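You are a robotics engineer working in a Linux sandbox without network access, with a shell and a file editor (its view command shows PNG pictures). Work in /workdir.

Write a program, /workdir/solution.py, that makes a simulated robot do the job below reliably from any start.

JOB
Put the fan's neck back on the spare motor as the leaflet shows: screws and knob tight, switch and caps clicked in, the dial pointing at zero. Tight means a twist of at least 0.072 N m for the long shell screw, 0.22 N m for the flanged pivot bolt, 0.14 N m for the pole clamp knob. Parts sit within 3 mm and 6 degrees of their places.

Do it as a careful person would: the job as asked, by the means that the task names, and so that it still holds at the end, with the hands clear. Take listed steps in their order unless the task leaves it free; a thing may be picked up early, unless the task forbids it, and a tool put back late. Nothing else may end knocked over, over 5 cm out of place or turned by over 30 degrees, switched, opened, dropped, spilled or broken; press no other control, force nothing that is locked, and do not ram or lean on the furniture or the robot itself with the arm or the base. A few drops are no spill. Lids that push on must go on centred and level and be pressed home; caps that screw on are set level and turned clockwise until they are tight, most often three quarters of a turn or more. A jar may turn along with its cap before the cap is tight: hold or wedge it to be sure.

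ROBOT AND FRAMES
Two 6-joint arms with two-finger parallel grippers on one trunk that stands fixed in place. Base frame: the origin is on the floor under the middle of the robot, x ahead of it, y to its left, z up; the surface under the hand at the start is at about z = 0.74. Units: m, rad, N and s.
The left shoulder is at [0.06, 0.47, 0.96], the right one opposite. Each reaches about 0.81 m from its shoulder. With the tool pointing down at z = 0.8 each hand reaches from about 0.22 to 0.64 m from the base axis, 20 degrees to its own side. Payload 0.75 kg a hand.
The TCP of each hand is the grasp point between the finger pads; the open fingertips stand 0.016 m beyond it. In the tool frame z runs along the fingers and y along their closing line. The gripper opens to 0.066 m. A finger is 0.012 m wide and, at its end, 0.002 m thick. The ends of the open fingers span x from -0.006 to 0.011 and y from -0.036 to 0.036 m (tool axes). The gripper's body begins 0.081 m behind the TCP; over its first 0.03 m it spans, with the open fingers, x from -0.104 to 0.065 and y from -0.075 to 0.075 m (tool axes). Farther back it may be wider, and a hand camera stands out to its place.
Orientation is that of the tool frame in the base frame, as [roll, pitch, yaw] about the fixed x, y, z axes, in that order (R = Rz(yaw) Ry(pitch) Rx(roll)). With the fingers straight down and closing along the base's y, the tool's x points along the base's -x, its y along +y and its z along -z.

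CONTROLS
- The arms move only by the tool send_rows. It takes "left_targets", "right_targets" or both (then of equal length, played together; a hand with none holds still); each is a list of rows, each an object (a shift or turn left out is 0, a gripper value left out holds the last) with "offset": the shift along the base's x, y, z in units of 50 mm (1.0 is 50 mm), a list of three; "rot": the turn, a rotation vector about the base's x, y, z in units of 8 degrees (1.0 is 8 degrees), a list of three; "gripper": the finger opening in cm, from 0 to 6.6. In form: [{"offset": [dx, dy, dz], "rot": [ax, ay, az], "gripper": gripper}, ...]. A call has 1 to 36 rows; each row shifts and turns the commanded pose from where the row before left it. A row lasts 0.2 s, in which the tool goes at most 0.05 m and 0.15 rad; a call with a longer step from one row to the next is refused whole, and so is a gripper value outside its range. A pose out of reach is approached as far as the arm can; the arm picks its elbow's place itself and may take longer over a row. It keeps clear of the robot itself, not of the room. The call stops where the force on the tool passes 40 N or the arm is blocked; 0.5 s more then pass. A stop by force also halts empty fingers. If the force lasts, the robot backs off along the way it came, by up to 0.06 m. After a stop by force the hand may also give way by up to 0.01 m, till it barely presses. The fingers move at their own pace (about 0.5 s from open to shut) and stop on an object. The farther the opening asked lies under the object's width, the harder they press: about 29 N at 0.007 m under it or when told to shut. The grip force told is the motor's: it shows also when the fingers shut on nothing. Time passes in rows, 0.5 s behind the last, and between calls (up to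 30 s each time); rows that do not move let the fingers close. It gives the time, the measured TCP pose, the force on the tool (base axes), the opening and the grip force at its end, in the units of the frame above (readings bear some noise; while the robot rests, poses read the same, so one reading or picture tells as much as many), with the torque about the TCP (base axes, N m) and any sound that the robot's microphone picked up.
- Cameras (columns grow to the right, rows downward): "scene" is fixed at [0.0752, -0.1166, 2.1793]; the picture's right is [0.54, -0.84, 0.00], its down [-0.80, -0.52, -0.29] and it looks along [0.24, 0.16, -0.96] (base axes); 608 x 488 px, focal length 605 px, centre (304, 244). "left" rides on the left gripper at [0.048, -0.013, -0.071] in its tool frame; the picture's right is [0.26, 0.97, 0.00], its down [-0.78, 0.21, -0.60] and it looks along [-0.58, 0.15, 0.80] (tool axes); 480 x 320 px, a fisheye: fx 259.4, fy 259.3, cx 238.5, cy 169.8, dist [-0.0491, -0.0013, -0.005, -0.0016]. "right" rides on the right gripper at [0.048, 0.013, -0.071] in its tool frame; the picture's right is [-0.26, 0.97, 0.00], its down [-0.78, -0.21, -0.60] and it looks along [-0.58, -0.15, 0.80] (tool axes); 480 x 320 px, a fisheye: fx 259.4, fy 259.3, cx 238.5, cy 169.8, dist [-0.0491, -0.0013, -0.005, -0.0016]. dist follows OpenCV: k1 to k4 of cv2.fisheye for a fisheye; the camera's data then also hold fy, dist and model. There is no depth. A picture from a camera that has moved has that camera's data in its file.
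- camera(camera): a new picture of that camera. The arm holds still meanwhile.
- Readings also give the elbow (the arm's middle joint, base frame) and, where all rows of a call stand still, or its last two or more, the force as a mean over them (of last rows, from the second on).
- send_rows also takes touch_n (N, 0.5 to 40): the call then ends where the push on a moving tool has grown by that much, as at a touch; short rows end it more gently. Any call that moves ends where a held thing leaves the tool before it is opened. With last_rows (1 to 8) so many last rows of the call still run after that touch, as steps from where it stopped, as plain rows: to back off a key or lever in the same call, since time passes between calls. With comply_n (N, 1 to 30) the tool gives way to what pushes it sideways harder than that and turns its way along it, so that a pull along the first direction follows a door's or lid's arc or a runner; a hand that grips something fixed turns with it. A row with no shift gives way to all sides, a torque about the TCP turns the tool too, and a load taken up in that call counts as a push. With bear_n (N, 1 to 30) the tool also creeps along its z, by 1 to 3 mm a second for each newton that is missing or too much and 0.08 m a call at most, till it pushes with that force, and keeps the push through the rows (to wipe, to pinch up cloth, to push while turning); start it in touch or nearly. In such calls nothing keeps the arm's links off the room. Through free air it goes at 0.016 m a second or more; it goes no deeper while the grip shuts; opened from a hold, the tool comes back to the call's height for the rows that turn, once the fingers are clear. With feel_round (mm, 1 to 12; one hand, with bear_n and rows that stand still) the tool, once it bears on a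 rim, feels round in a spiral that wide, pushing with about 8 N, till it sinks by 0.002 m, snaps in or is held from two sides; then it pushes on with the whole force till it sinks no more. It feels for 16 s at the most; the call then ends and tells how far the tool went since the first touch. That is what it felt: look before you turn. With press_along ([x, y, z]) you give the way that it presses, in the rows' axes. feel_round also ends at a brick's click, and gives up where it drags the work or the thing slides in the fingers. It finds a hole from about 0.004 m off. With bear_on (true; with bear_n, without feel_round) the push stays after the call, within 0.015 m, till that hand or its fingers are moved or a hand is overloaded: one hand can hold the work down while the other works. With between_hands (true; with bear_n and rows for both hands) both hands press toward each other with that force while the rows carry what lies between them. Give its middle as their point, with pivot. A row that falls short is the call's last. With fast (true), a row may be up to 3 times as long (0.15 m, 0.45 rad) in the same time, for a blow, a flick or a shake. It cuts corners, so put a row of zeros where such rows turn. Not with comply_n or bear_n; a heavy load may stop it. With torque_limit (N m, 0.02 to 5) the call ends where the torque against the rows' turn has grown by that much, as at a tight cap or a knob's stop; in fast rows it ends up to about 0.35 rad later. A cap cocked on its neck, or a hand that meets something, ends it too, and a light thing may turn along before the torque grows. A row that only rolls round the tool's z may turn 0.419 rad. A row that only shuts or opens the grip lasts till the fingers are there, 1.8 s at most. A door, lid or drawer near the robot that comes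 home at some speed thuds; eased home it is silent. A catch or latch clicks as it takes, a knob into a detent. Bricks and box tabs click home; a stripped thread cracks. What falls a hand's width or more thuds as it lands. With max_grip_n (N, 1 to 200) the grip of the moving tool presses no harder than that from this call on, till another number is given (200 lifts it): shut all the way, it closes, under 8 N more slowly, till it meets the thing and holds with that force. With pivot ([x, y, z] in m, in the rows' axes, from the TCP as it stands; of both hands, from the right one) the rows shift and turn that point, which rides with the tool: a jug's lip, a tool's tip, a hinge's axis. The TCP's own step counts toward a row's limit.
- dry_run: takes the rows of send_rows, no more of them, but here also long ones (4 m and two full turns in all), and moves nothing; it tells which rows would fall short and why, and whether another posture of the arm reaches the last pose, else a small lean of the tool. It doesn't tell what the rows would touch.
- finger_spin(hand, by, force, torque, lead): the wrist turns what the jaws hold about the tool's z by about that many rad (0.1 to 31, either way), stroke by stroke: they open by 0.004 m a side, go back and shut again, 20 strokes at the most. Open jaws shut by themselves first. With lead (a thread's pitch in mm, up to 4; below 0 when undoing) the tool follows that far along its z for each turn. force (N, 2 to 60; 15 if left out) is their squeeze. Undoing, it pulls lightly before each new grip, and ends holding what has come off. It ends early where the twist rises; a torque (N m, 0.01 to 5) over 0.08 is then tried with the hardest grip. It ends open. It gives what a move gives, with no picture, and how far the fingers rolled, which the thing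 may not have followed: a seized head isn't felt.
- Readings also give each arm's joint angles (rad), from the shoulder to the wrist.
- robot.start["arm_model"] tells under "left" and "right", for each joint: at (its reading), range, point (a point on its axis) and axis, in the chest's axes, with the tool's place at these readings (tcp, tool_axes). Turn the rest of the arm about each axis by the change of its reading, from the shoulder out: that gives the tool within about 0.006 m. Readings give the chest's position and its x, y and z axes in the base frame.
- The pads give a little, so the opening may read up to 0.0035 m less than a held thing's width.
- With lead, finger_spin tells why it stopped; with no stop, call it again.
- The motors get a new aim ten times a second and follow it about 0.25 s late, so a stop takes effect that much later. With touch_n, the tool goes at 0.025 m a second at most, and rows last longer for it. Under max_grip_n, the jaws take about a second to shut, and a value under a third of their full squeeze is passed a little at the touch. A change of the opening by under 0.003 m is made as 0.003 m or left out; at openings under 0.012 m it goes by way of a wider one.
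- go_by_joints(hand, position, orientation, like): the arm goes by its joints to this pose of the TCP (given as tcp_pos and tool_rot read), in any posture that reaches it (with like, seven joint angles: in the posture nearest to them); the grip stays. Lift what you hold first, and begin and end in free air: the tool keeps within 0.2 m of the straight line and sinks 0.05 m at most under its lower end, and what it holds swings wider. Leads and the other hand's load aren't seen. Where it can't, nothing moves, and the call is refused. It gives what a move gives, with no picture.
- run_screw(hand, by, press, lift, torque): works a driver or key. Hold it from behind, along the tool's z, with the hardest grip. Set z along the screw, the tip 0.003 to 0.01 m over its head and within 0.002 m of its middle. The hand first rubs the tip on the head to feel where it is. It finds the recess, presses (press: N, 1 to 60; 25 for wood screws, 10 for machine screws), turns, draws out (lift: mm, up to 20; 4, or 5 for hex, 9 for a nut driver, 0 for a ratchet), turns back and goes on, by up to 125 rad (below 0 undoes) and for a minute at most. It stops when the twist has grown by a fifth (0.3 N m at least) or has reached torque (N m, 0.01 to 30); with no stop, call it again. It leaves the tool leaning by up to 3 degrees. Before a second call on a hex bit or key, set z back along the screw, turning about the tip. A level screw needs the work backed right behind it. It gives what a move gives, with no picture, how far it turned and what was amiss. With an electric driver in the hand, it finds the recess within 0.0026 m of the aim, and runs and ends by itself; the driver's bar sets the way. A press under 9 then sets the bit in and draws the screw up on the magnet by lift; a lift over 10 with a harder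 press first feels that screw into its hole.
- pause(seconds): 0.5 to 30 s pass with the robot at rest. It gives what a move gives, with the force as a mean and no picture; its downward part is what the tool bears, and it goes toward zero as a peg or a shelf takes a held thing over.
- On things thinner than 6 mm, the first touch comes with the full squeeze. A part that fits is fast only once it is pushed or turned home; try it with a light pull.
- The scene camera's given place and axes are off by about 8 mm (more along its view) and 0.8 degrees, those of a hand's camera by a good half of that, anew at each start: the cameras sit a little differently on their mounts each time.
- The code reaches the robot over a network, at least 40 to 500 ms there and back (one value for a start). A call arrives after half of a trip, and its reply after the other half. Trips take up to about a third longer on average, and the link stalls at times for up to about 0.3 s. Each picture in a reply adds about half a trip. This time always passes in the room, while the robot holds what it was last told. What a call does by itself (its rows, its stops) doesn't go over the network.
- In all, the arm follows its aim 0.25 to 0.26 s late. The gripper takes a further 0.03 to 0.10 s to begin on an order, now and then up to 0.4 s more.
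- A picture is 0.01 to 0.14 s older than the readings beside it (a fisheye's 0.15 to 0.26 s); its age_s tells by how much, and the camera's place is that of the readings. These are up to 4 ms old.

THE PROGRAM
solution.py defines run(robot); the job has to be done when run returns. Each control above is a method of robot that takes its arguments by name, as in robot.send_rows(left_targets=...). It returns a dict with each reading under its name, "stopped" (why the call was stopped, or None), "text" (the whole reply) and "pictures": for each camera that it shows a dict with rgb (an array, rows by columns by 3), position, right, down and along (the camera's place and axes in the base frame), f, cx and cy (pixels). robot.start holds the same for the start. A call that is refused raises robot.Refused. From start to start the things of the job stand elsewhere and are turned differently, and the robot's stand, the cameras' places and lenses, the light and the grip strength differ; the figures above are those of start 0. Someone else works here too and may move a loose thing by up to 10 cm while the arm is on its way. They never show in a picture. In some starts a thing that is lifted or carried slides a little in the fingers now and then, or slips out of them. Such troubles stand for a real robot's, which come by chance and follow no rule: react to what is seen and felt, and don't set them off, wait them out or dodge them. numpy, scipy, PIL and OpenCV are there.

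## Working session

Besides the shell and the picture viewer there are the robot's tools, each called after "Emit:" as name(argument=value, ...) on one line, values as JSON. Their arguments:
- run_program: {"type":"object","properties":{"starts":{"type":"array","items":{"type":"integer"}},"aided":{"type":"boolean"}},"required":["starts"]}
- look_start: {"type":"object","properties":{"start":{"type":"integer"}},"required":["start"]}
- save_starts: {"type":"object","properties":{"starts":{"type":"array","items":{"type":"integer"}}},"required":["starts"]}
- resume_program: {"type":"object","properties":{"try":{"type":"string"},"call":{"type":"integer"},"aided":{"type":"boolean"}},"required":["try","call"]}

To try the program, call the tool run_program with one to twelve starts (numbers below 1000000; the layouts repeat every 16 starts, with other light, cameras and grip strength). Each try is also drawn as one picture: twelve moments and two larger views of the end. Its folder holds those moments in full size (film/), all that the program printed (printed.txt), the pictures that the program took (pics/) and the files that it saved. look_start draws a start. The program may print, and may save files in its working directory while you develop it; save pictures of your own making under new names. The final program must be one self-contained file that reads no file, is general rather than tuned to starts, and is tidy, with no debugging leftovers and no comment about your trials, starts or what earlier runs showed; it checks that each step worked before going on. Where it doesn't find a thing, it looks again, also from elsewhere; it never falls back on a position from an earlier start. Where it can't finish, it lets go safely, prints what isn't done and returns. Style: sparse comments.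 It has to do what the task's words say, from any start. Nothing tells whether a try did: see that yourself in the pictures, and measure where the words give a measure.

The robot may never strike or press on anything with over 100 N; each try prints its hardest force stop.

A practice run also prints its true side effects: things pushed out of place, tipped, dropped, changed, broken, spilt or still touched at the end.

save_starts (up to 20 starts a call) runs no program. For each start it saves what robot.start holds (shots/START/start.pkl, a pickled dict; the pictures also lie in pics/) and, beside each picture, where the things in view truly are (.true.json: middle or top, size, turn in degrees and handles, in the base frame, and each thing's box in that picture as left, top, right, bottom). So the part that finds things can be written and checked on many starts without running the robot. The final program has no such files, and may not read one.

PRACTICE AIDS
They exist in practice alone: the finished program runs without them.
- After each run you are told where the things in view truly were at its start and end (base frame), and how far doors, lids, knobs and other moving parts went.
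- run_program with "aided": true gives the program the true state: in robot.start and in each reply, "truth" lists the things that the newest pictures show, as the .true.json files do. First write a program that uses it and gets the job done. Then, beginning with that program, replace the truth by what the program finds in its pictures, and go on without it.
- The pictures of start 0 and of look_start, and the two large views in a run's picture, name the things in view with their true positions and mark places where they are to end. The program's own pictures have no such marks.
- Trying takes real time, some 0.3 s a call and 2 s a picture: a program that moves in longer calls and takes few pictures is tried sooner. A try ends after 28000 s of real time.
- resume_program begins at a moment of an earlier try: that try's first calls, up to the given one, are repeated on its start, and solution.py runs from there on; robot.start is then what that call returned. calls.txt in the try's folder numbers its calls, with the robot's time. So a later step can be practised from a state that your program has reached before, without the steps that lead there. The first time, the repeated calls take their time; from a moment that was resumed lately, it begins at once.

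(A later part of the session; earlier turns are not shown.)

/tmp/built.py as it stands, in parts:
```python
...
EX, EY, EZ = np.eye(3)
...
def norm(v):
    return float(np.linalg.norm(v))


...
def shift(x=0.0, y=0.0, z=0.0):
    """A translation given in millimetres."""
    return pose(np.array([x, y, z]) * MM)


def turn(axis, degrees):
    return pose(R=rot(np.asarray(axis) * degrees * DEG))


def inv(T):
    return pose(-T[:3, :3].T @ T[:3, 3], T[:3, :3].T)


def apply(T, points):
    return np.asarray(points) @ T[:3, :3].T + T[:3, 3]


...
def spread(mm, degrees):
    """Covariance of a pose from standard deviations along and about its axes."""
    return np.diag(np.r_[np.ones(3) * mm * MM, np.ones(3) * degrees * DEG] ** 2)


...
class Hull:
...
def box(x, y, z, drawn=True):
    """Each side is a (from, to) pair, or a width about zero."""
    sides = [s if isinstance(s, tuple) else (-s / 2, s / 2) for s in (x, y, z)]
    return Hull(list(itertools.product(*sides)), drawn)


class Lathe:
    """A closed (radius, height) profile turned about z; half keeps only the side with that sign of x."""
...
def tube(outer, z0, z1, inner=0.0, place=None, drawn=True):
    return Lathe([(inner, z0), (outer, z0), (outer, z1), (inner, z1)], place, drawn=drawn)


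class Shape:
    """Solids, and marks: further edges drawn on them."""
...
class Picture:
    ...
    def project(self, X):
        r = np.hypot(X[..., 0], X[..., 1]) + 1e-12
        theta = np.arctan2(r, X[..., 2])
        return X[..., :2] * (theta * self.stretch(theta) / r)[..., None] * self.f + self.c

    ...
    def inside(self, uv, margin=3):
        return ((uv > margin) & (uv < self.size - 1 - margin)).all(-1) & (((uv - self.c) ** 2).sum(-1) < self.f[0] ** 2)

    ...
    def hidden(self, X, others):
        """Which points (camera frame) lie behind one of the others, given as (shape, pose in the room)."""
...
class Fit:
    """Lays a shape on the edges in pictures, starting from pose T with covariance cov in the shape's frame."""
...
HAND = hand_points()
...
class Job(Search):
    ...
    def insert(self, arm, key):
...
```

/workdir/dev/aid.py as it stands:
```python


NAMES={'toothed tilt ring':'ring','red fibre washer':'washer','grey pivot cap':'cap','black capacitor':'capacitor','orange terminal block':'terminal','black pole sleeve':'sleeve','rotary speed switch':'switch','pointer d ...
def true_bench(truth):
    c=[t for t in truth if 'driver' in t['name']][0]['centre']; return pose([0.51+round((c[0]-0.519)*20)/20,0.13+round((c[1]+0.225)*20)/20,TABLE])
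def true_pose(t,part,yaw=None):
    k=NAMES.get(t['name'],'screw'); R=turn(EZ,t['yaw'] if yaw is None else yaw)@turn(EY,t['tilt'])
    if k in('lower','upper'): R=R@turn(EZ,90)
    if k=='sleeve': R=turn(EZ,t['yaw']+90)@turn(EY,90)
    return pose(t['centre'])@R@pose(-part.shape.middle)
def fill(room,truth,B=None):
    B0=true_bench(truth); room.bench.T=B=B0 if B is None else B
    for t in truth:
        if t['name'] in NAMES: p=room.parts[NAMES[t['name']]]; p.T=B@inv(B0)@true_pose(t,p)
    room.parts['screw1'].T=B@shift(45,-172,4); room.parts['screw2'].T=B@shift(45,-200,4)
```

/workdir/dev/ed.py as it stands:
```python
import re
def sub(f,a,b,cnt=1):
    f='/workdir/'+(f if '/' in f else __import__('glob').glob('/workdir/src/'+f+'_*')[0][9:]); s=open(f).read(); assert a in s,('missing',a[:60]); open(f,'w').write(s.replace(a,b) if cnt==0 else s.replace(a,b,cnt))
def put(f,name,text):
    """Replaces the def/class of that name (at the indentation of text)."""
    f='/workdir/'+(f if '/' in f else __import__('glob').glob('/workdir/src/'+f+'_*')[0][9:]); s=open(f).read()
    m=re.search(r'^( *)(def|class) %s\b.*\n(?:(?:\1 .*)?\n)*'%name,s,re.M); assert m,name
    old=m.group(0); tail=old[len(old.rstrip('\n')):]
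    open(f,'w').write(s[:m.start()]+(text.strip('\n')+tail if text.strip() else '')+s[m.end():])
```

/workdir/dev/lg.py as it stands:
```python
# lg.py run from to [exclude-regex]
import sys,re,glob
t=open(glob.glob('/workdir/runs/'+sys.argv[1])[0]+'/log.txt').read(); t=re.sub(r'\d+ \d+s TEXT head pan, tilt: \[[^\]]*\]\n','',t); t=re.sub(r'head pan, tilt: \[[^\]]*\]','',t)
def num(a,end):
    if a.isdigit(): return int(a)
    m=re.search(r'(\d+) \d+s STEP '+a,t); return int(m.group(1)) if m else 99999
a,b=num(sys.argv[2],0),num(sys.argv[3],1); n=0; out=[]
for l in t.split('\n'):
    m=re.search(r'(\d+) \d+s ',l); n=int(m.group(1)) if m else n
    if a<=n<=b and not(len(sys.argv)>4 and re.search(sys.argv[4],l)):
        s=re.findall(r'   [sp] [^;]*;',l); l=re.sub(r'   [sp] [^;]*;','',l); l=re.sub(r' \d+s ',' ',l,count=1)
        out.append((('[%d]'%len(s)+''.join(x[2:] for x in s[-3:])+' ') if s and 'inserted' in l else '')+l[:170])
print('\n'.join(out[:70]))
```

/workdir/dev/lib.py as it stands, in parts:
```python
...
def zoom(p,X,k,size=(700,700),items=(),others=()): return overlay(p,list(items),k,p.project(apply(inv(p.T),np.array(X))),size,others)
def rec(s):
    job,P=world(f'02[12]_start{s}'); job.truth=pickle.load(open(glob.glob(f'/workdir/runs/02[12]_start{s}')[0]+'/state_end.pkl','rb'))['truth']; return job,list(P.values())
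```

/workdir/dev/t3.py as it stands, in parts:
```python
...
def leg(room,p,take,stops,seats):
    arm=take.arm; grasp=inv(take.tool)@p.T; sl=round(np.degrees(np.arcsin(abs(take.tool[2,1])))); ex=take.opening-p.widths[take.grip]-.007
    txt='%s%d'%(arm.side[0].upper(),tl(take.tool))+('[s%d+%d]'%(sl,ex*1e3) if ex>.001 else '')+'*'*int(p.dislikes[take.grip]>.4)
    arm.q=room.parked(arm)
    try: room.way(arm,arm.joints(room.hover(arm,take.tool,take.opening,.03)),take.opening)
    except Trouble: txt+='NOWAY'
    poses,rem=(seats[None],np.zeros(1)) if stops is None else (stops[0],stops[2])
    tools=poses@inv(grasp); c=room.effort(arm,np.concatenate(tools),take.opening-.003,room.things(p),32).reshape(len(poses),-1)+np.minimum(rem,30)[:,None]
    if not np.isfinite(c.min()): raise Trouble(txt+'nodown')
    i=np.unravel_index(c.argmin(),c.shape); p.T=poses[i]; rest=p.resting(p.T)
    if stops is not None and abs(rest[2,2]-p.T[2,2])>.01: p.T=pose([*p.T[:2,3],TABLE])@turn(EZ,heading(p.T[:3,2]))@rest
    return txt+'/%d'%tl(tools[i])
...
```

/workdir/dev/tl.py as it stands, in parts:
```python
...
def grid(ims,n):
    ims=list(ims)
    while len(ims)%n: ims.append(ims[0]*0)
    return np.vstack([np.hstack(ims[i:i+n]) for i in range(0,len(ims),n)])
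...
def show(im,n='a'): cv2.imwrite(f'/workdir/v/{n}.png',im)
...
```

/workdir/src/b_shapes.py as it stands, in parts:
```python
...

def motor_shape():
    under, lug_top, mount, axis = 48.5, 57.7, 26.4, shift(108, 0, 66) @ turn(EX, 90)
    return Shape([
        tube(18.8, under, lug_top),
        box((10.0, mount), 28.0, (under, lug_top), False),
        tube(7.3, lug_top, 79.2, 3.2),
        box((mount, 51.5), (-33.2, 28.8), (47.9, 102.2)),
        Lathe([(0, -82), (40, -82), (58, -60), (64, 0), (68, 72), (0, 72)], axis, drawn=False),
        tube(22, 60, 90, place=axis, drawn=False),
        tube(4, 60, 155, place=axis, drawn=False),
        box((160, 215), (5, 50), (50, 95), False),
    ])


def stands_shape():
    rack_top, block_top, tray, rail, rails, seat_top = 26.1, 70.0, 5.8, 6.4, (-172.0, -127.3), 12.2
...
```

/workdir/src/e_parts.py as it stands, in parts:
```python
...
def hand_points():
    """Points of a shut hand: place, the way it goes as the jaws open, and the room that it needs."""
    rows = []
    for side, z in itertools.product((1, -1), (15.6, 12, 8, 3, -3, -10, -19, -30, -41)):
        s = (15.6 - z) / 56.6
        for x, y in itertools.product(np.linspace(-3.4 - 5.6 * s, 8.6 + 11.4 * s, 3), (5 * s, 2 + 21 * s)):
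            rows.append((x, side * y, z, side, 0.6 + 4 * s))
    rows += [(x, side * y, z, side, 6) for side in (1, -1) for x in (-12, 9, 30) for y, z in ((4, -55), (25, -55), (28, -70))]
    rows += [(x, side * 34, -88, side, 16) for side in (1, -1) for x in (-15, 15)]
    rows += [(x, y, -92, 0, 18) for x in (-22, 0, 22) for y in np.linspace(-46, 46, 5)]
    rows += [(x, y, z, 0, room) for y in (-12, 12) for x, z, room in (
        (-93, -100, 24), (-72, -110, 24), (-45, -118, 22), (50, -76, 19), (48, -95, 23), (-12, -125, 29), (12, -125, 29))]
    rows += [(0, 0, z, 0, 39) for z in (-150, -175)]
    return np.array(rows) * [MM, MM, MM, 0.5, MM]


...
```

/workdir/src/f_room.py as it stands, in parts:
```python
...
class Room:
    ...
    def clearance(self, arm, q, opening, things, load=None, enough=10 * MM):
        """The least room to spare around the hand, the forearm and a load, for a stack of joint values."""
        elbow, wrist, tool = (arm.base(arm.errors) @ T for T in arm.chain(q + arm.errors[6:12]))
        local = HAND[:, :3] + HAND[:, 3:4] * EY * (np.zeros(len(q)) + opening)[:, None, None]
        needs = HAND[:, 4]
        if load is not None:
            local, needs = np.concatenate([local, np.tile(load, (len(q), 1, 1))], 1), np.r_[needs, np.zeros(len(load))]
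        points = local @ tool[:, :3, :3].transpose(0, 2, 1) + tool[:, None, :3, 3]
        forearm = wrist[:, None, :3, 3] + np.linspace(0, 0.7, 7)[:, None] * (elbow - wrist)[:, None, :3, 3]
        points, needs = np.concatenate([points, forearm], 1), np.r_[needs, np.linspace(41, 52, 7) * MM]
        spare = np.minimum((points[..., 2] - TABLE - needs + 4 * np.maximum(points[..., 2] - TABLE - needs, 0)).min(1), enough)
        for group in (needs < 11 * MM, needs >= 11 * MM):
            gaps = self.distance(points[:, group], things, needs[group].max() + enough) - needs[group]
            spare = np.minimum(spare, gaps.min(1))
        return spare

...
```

View /workdir/v/a.png

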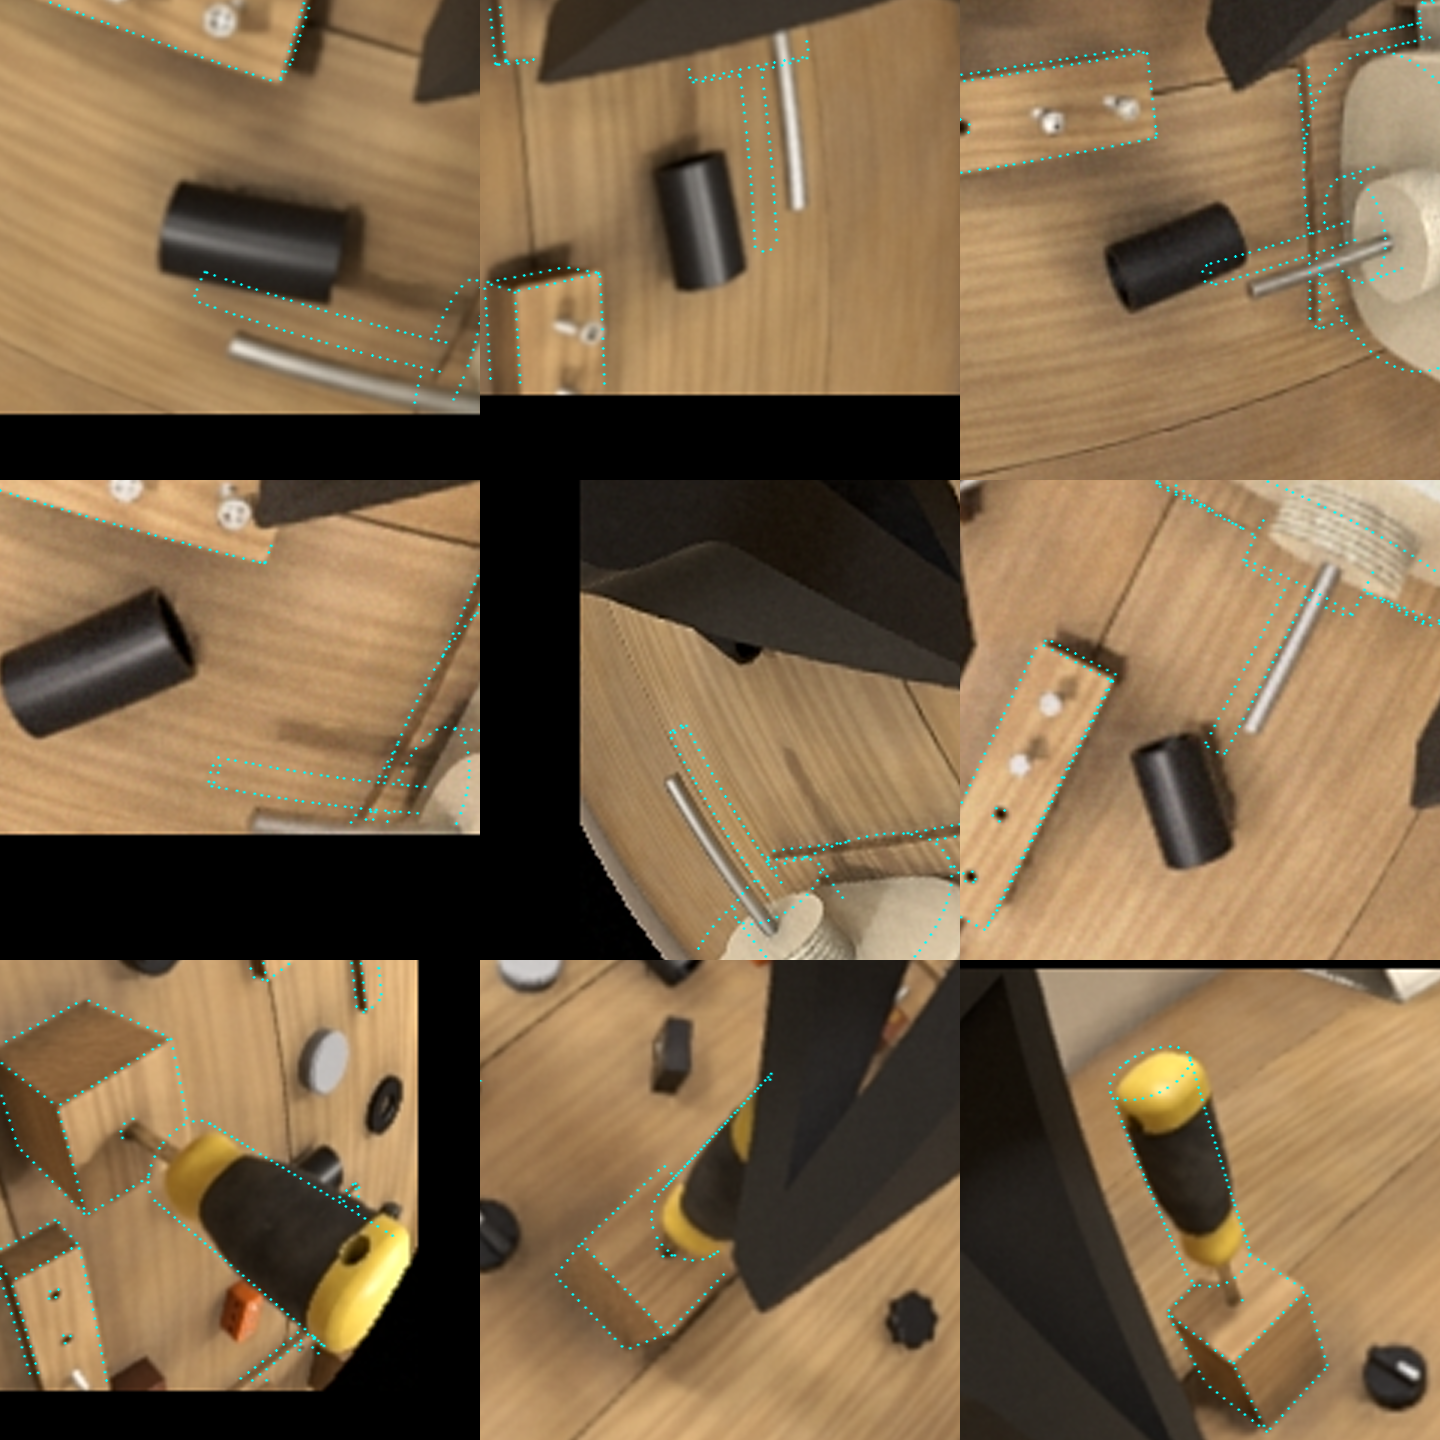

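```bash
cd /workdir/dev; export OMP_NUM_THREADS=1 OPENBLAS_NUM_THREADS=1
cat > /tmp/m.py <<'EOF'
import sys; sys.path.insert(0,'/workdir/dev')
from lib import *
ims=[]
sh=Shape([tube(2.8,0,52)])
for s in (44,40,36):
    job,P=rec(s); B=job.bench.T; T=B@shift(120,-92,68)@turn(EX,90)
    f=Fit(sh,T,spread((5,5,4),0.1),P,[],(3,2,1)); print(f.score,f.count,(inv(B)@f.T)[:3,3]*1e3)
    X=apply(B,[.11,-.0,.07]); ax=shift(*((inv(B)@f.T)[:3,3]*[1e3,0,1e3]))@turn(EX,90)
    M=Shape([Lathe([(0,-82),(40,-82),(58,-60),(64,0),(68,72),(0,72)],ax),tube(20,60,92,place=ax),tube(2.8,92,144,place=ax)])
    P=[p for p in P if p.inside(p.project(apply(inv(p.T),X[None])),60)[0] and not p.hidden(apply(inv(p.T),X[None]),[])[0]]; P.sort(key=lambda p:norm(p.T[:3,3]-X))
    ims+=[zoom(p,X,2,(480,480),[(M,B)]) for p in P[:3]]
show(grid(ims,3))
EOF
python /tmp/m.py
```

```text
0.37582540003039083 322 [115.28 -90.2   74.22]
0.4026121905659589 321 [115.53 -91.13  77.45]
0.48235434969266255 375 [114.52 -90.38  78.93]
```

View /workdir/v/a.png

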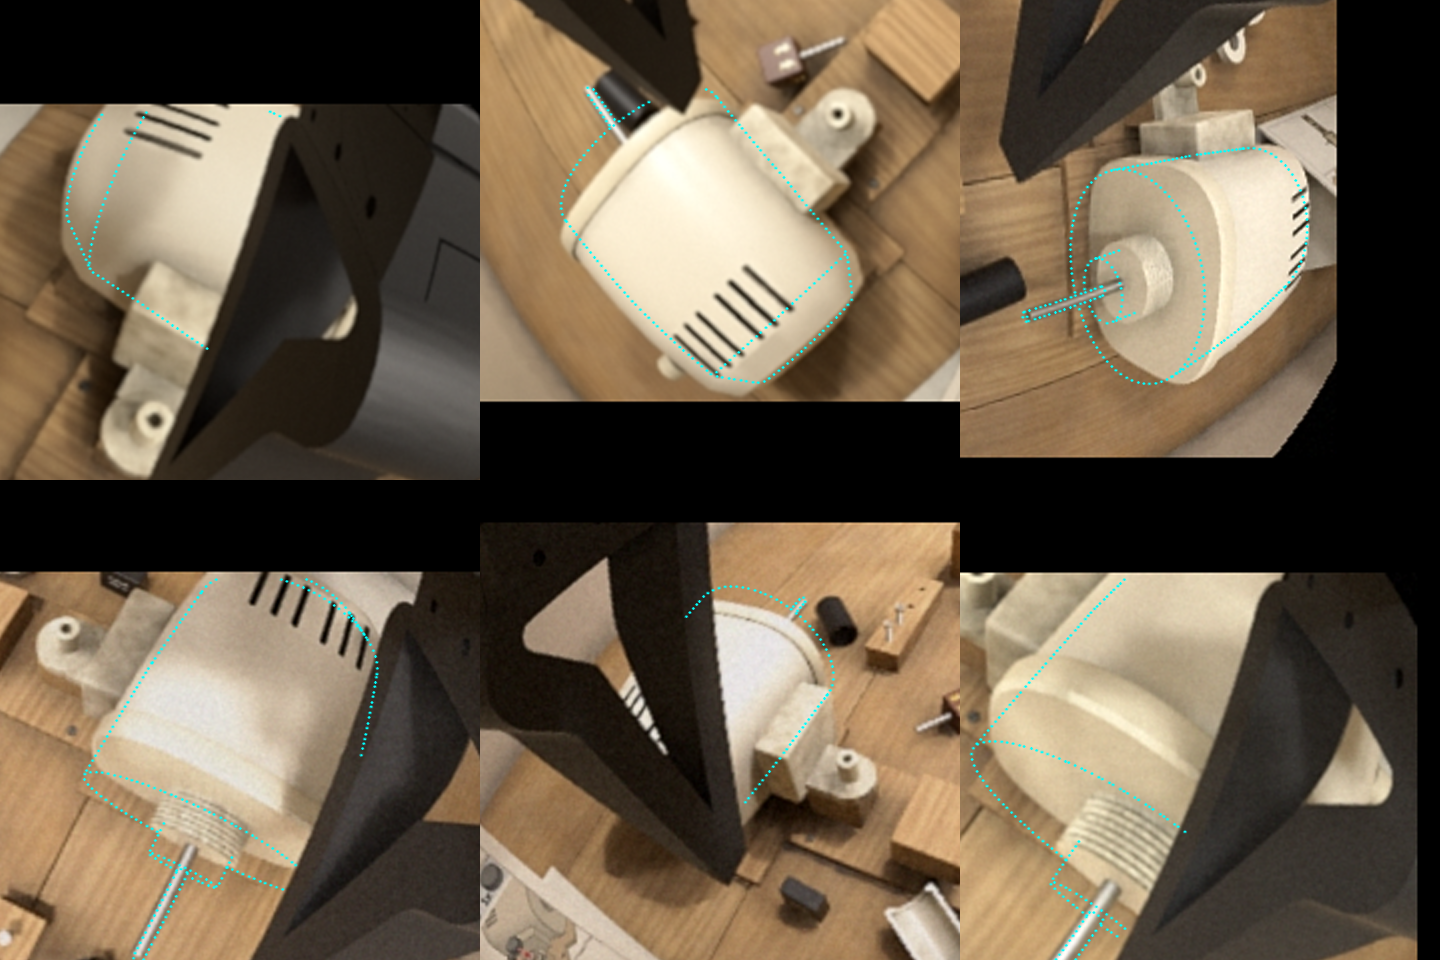

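```bash
cd /workdir/dev; export OMP_NUM_THREADS=1 OPENBLAS_NUM_THREADS=1
cat > /tmp/e.py <<'EOF'
import sys; sys.path.insert(0,'/workdir/dev')
from ed import *
put('b','motor_shape','''
def motor_shape():
    under, lug_top, mount, axis = 48.5, 57.7, 26.4, shift(115, 0, 75.5) @ turn(EX, 90)
    section = [(a * x, b * z) for a in (1, -1) for b in (1, -1) for x, z in ((1, 0.38), (0.82, 0.82), (0.38, 1))]
    return Shape([
        tube(18.8, under, lug_top),
        box((10.0, mount), 28.0, (under, lug_top), False),
        tube(7.3, lug_top, 79.2, 3.2),
        box((mount, 51.5), (-33.2, 28.8), (47.9, 102.2)),
        Hull([(115 + r * x, y, 75.5 + r * z) for x, z in section for y, r in ((-63, 66), (58, 60), (82, 44))], False),
        tube(20, 60, 82, place=axis, drawn=False),
        tube(3, 60, 142, place=axis, drawn=False),
        box((170, 205), (15, 55), (55, 95), False),
    ])
''')
sub('e','''(-45, -118, 22), (50, -76, 19), (48, -95, 23), (-12, -125, 29), (12, -125, 29))]
''','''(-45, -118, 22), (-12, -125, 29), (12, -125, 29))]
    rows += [(54, 15, -79, 0, 16), (40, 10, -93, 0, 15)]
''')
sub('e','"""Points of a shut hand:','"""Points of the shut right hand:')
sub('f','''        needs = HAND[:, 4]
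''','''        local[..., 1] *= -np.sign(arm.shoulder[1])
        needs = HAND[:, 4]
''')
EOF
python /tmp/e.py; python t6.py 7:knob 8:sleeve 12:sleeve
sed -i 's/room.effort(arm,np.concatenate(tools),/room.effort(arm,lifted(np.concatenate(tools),.002),/' t3.py
(python t3.py 0 1 2 3 4 5 6 7 > /tmp/a.txt 2>&1 &  python t3.py 8 9 10 11 12 13 14 15 > /tmp/b.txt 2>&1; wait); cat /tmp/a.txt /tmp/b.txt
```

```text
7 knob [ 133.46 -262.69   13.09] -173.1594635298817
   right spare 0.7 above 0.7 tilt 52 az 57 slope 30 stretch 0.580 w 53 [   0.    0. -175.] [  55. -387.  139.] q5 -0.5
   right spare 0.7 above 2.2 tilt 53 az 58 slope 10 stretch 0.579 w 45 [  12.   12. -125.] [  61. -352.  100.] q5 -1.0
8 sleeve [ 111.59 -189.76   16.35] -45.47297186088558
   left spare 2.2 above 10.0 tilt 53 az -13 slope -10 stretch 0.563 w 61 [11.14  1.11  3.  ] [ 102. -157.   11.] q5 -1.7
   left spare 2.2 above 7.8 tilt 46 az -15 slope -10 stretch 0.573 w 61 [ 54.  15. -79.] [  13. -160.   43.] q5 -1.3
12 sleeve [ 118.66 -147.65   15.56] -80.70967128066448
   left spare -5.2 above 4.2 tilt 41 az -20 slope 30 stretch 0.589 w 56 [  4.94 -18.92 -30.  ] [  56. -156.   24.] q5 0.2
   left spare -7.2 above 0.2 tilt 47 az -38 slope 30 stretch 0.580 w 53 [   0.    0. -150.] [ 28. -95. 129.] q5 0.7
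   right spare -11.4 above -11.4 tilt 62 az 50 slope 20 stretch 0.563 w 48 [ 22. -46. -92.] [  66. -278.   34.] q5 -1.6
   right spare -13.6 above -2.2 tilt 62 az 28 slope -20 stretch 0.565 w 48 [ 20.   5. -41.] [  46. -182.   17.] q5 1.5
0 EARLY bolt 0.5 2.4 0.5 L4/4 swit:L12[s10+2]/12L45/45(4) term:R32[s10+2]/31L0/0(2) 26.8s
1 capa:R38/38L0/0(4) 22.1s
2 swit:L45/45(4) bolt:L16*/1L41/30(7) knob:R38/18L30/23(7) 24.4s
3 swit:L0/0L45/45(5) bolt:L27[s7+2]/27L41/30(3) 20.4s
4 swit:L1/0L45/45(5) 14.1s
5 EARLY bolt 2.7 inf 2.7 L21[s2+2]*/7 swit:R8/8L45/45(5) 29.8s
6 swit:L45/45(4) capa:L22[s0+5]/23L0/0(2) bolt:L36[s5+2]*/11L41/30(4) knob:L32/38R15/23L22/30(8) 25.0s
7 swit:L7/8L45/45(5) bolt:L45*/45L4/4L41/30(12) knob:R53[s10+4]/10L22/30(4) 36.0s
8 swit:L0/0L45/45(5) slee:L37[s0+7]/37L0/0(3) bolt:R4/4L41/30(5) 28.0s
9 swit:L13[s10+2]/12L45/45(4) bolt:R5/4L41/30(5) knob:L45/45(4) 24.0s
10 swit:R10[s10+2]/10R45/45(4) capa:R18[s10+2]/18L0/0(1) slee:R37[s0+2]*/37L0/0(3) 32.6s
11 swit:L30/60(5) bolt:L2*/0L41/30(6) knob:!!!(99) 19.3s
12 swit:L12[s10+2]/12L45/45(4) slee:!!!(99) knob:R38/15L30/23(5) 29.6s
13 swit:R0/0R45/45(5) slee:R25[s10+2]/23L0/0(1) bolt:R19/19R34/38(5) 30.3s
14 EARLY switch 0.5 2.5 0.5 L15/15 swit:L45/45(4) capa:L45/45(5) bolt:R12*/12L41/30(6) 33.9s
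15 swit:L45/45(4) 25.3s
```

```bash
cd /workdir; cat runs/0*/log.txt | grep TEXT | sed 's/.*TEXT //; s/[-0-9.]\+/#/g' | cut -c1-200 | sort | uniq -c | sort -rn | head -20; cd dev; python lg.py 020_start17 washer bolt 'TEXT' | tail -22; python lg.py 020_start17 cap 9999 'TEXT|refine|settled' | cut -c1-230
```

```text
    597 head pan, tilt: [#, #]
     25 stopped in row # (left hand): the torque grew by the amount asked; the commanded pose is now the measured one
      4 heard: snap
      4 fingers rolled: # strokes: # stopped: the jaws are shut, and hold nothing
      2 stopped in row # (left hand): the force on the tool passed its limit at # N (the readings are from after the stop); the commanded pose is now the measured one
      2 head pan, tilt: [#, #] heard: snap
      2 fingers rolled: # strokes: #
      1 stopped in row # (left hand): the held thing left the tool; the commanded pose is now the measured one
      1 stopped (left hand): the arm was blocked (hand on the robot's body); the commanded pose is now the measured one
      1 left hand out of reach, approached as far as the arm can: row # (row #: the arm would meet the robot's body; short by # m and # rad)
      1 fingers rolled: # strokes: # stopped: the grip shut on nothing
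771 gripped 1.3,1.0,-0.1 rot 0.3,-0.3,-0.1 F -0.9,-2.5,4.4 w 26.0 z 17.7
773 grasp washer n 187 score 0.50 moved 0.4,0.3,0.4 0.8,-0.1,0.0 est-true -0.1,-0.7,1.1 tilt 1/0 yaw 61/-89.0
777 settled 0.5,-1.3,3.0 rot -0.1,-0.1,0.1 F -1.6,-5.6,3.8 w 26.0 z 20.4
787 refine washer n 213 score 0.53 moved -0.1,-0.4,-0.0 -0.0,0.0,0.0 est-true 0.3,-0.6,0.0 tilt 0/0 yaw 75/-75.0
787 route washer left True 0.01
792 refine washer n 217 score 0.55 moved -0.1,0.7,-0.1 0.0,-0.0,-0.0 est-true 0.2,0.1,-0.1 tilt 0/0 yaw 75/-75.0
794 settled -0.3,0.5,4.5 rot -0.3,-0.3,0.1 F 1.6,-3.2,3.3 w 43.0 z 22.4
800 gripped 0.1,-0.3,-0.4 rot -0.2,-0.2,0.1 F -2.0,6.6,5.1 w 26.8 z 17.5
802 grasp washer n 189 score 0.52 moved 0.5,-0.6,0.9 0.1,0.3,-0.0 est-true 0.9,-0.2,-0.3 tilt 0/0 yaw -60/-75.0
805 grasp washer n 187 score 0.48 moved -0.1,0.1,0.2 -0.5,0.5,0.0 est-true 0.1,-0.2,0.4 tilt 0/0 yaw -30/-45.0
810 settled 0.1,0.4,1.3 rot -0.1,-0.2,-0.2 F 17.4,-12.8,-1.1 w 26.8 z 97.0
811 held est-true 0.4,0.2,0.5 tilt 0/1 yaw -30/-45.0
[14] s 0.3,0.3,2.6 Fz7; s 0.5,0.2,2.6 Fz8; s 0.5,0.2,2.6 Fz10; 825 inserted -0.2,0.6,1.1 rot 0.2,0.3,-0.2 F -1.4,0.3,10.1 w 26.8 z 92.8
826 held est-true 0.8,0.6,0.4 tilt 0/1 yaw -30/-45.0
828 grasp washer n 186 score 0.37 moved 0.1,-0.2,-0.4 0.3,-1.6,0.0 est-true 0.3,0.4,-0.2 tilt 2/1 yaw -30/-45.0
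831 settled 0.3,0.1,1.8 rot -0.3,-0.6,0.0 F -5.7,3.9,-1.6 w 26.8 z 97.8
832 held est-true 0.6,-0.2,-1.0 tilt 1/0 yaw -30/-45.0
[11] s -0.1,0.1,1.4 Fz4; s 0.1,-0.1,1.7 Fz6; s 0.1,-0.1,1.7 Fz9; 843 inserted -0.1,0.4,0.2 rot 0.1,-0.1,-0.1 F -4.2,3.3,8.6 w 26.8 z 92.2
844 held est-true 0.9,0.4,-0.6 tilt 0/0 yaw -30/-45.0
848 refine washer n 193 score 0.54 moved -0.0,-0.4,0.6 1.0,-0.4,-0.0 est-true 1.0,-0.4,-0.2 tilt 1/0 yaw -30/-43.0
848 STEP bolt real 277 cpu 4
848 route bolt right False 3.68
898 STEP cap real 322 cpu 6
898 route cap right False 7.50
907 gripped -0.7,-1.2,-1.1 rot -0.1,-0.0,0.0 F -6.9,-6.4,3.2 w 34.0 z 19.4
909 grasp pivot cap n 237 score 0.46 moved 0.2,-0.3,0.8 -0.2,0.4,-0.0 est-true 0.7,-0.0,0.2 tilt 0/0 yaw 137/91.0
923 route cap left True 0.00
933 gripped 0.6,-0.6,-0.3 rot -0.2,-0.1,0.1 F -6.9,20.9,4.8 w 33.4 z 21.1
935 grasp pivot cap n 243 score 0.58 moved 0.3,-0.1,0.6 0.3,0.1,-0.0 est-true 0.8,0.6,0.3 tilt 0/0 yaw -75/74.0
938 grasp pivot cap n 244 score 0.53 moved 0.0,-0.1,0.0 -0.5,-0.1,-0.0 est-true 0.3,0.3,1.3 tilt 1/1 yaw -15/134.0
945 held est-true 0.4,-0.3,0.9 tilt 1/0 yaw -15/134.0
[9] s 1.0,0.1,4.3 Fz6; s 1.2,-0.1,4.6 Fz8; s 1.2,-0.1,4.6 Fz9; 954 inserted 0.5,0.1,3.1 rot -0.7,0.5,0.2 F -4.6,3.7,9.4 w 33.4 z 98.5
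955 held est-true 0.6,0.2,1.3 tilt 1/1 yaw -15/134.0
[3] p 96.8 Fz19; p 93.4 Fz19; p 92.8 Fz27; 960 inserted -0.1,0.6,-2.7 rot -0.2,1.0,0.1 F -17.2,12.8,3.7 w 32.8 z 92.6
964 STEP knob real 386 cpu 8
964 TROUBLE no way to take the clamp knob
966 STEP dial real 388 cpu 8
966 route dial right False 0.00
971 TROUBLE the dial isn't where it was
973 route dial left True 15.24
988 gripped -0.8,1.2,-2.2 rot 0.5,0.3,0.3 F -11.3,19.0,4.4 w 32.4 z 18.5
990 grasp dial n 264 score 0.32 moved 0.4,-0.0,0.5 -0.8,0.6,0.9 est-true 0.6,-0.5,-0.2 tilt 1/1 yaw -176/-178.0
993 grasp dial n 261 score 0.30 moved -0.1,0.0,0.0 -0.5,-0.4,-1.8 est-true 0.1,-1.2,-0.2 tilt 1/1 yaw 87/87.0
999 held est-true 0.7,-0.4,0.7 tilt 1/1 yaw 89/89.0
[9] s 0.7,-0.4,2.7 Fz5; s 0.7,-0.4,2.7 Fz7; s 0.6,-0.8,2.5 Fz10; 1008 inserted -0.7,-1.1,1.0 rot 0.6,-0.2,0.0 F 11.6,-8.2,9.9 w 32.4 z 126.5
1009 held est-true 0.5,0.0,0.3 tilt 1/1 yaw 89/89.0
[5] p 125.5 Fz24; p 123.9 Fz22; p 123.8 Fz29; 1015 inserted -0.9,0.0,-1.5 rot 0.7,0.2,-0.1 F -6.9,5.0,4.2 w 31.4 z 124.0
1019 STEP end real 466 cpu 11
```

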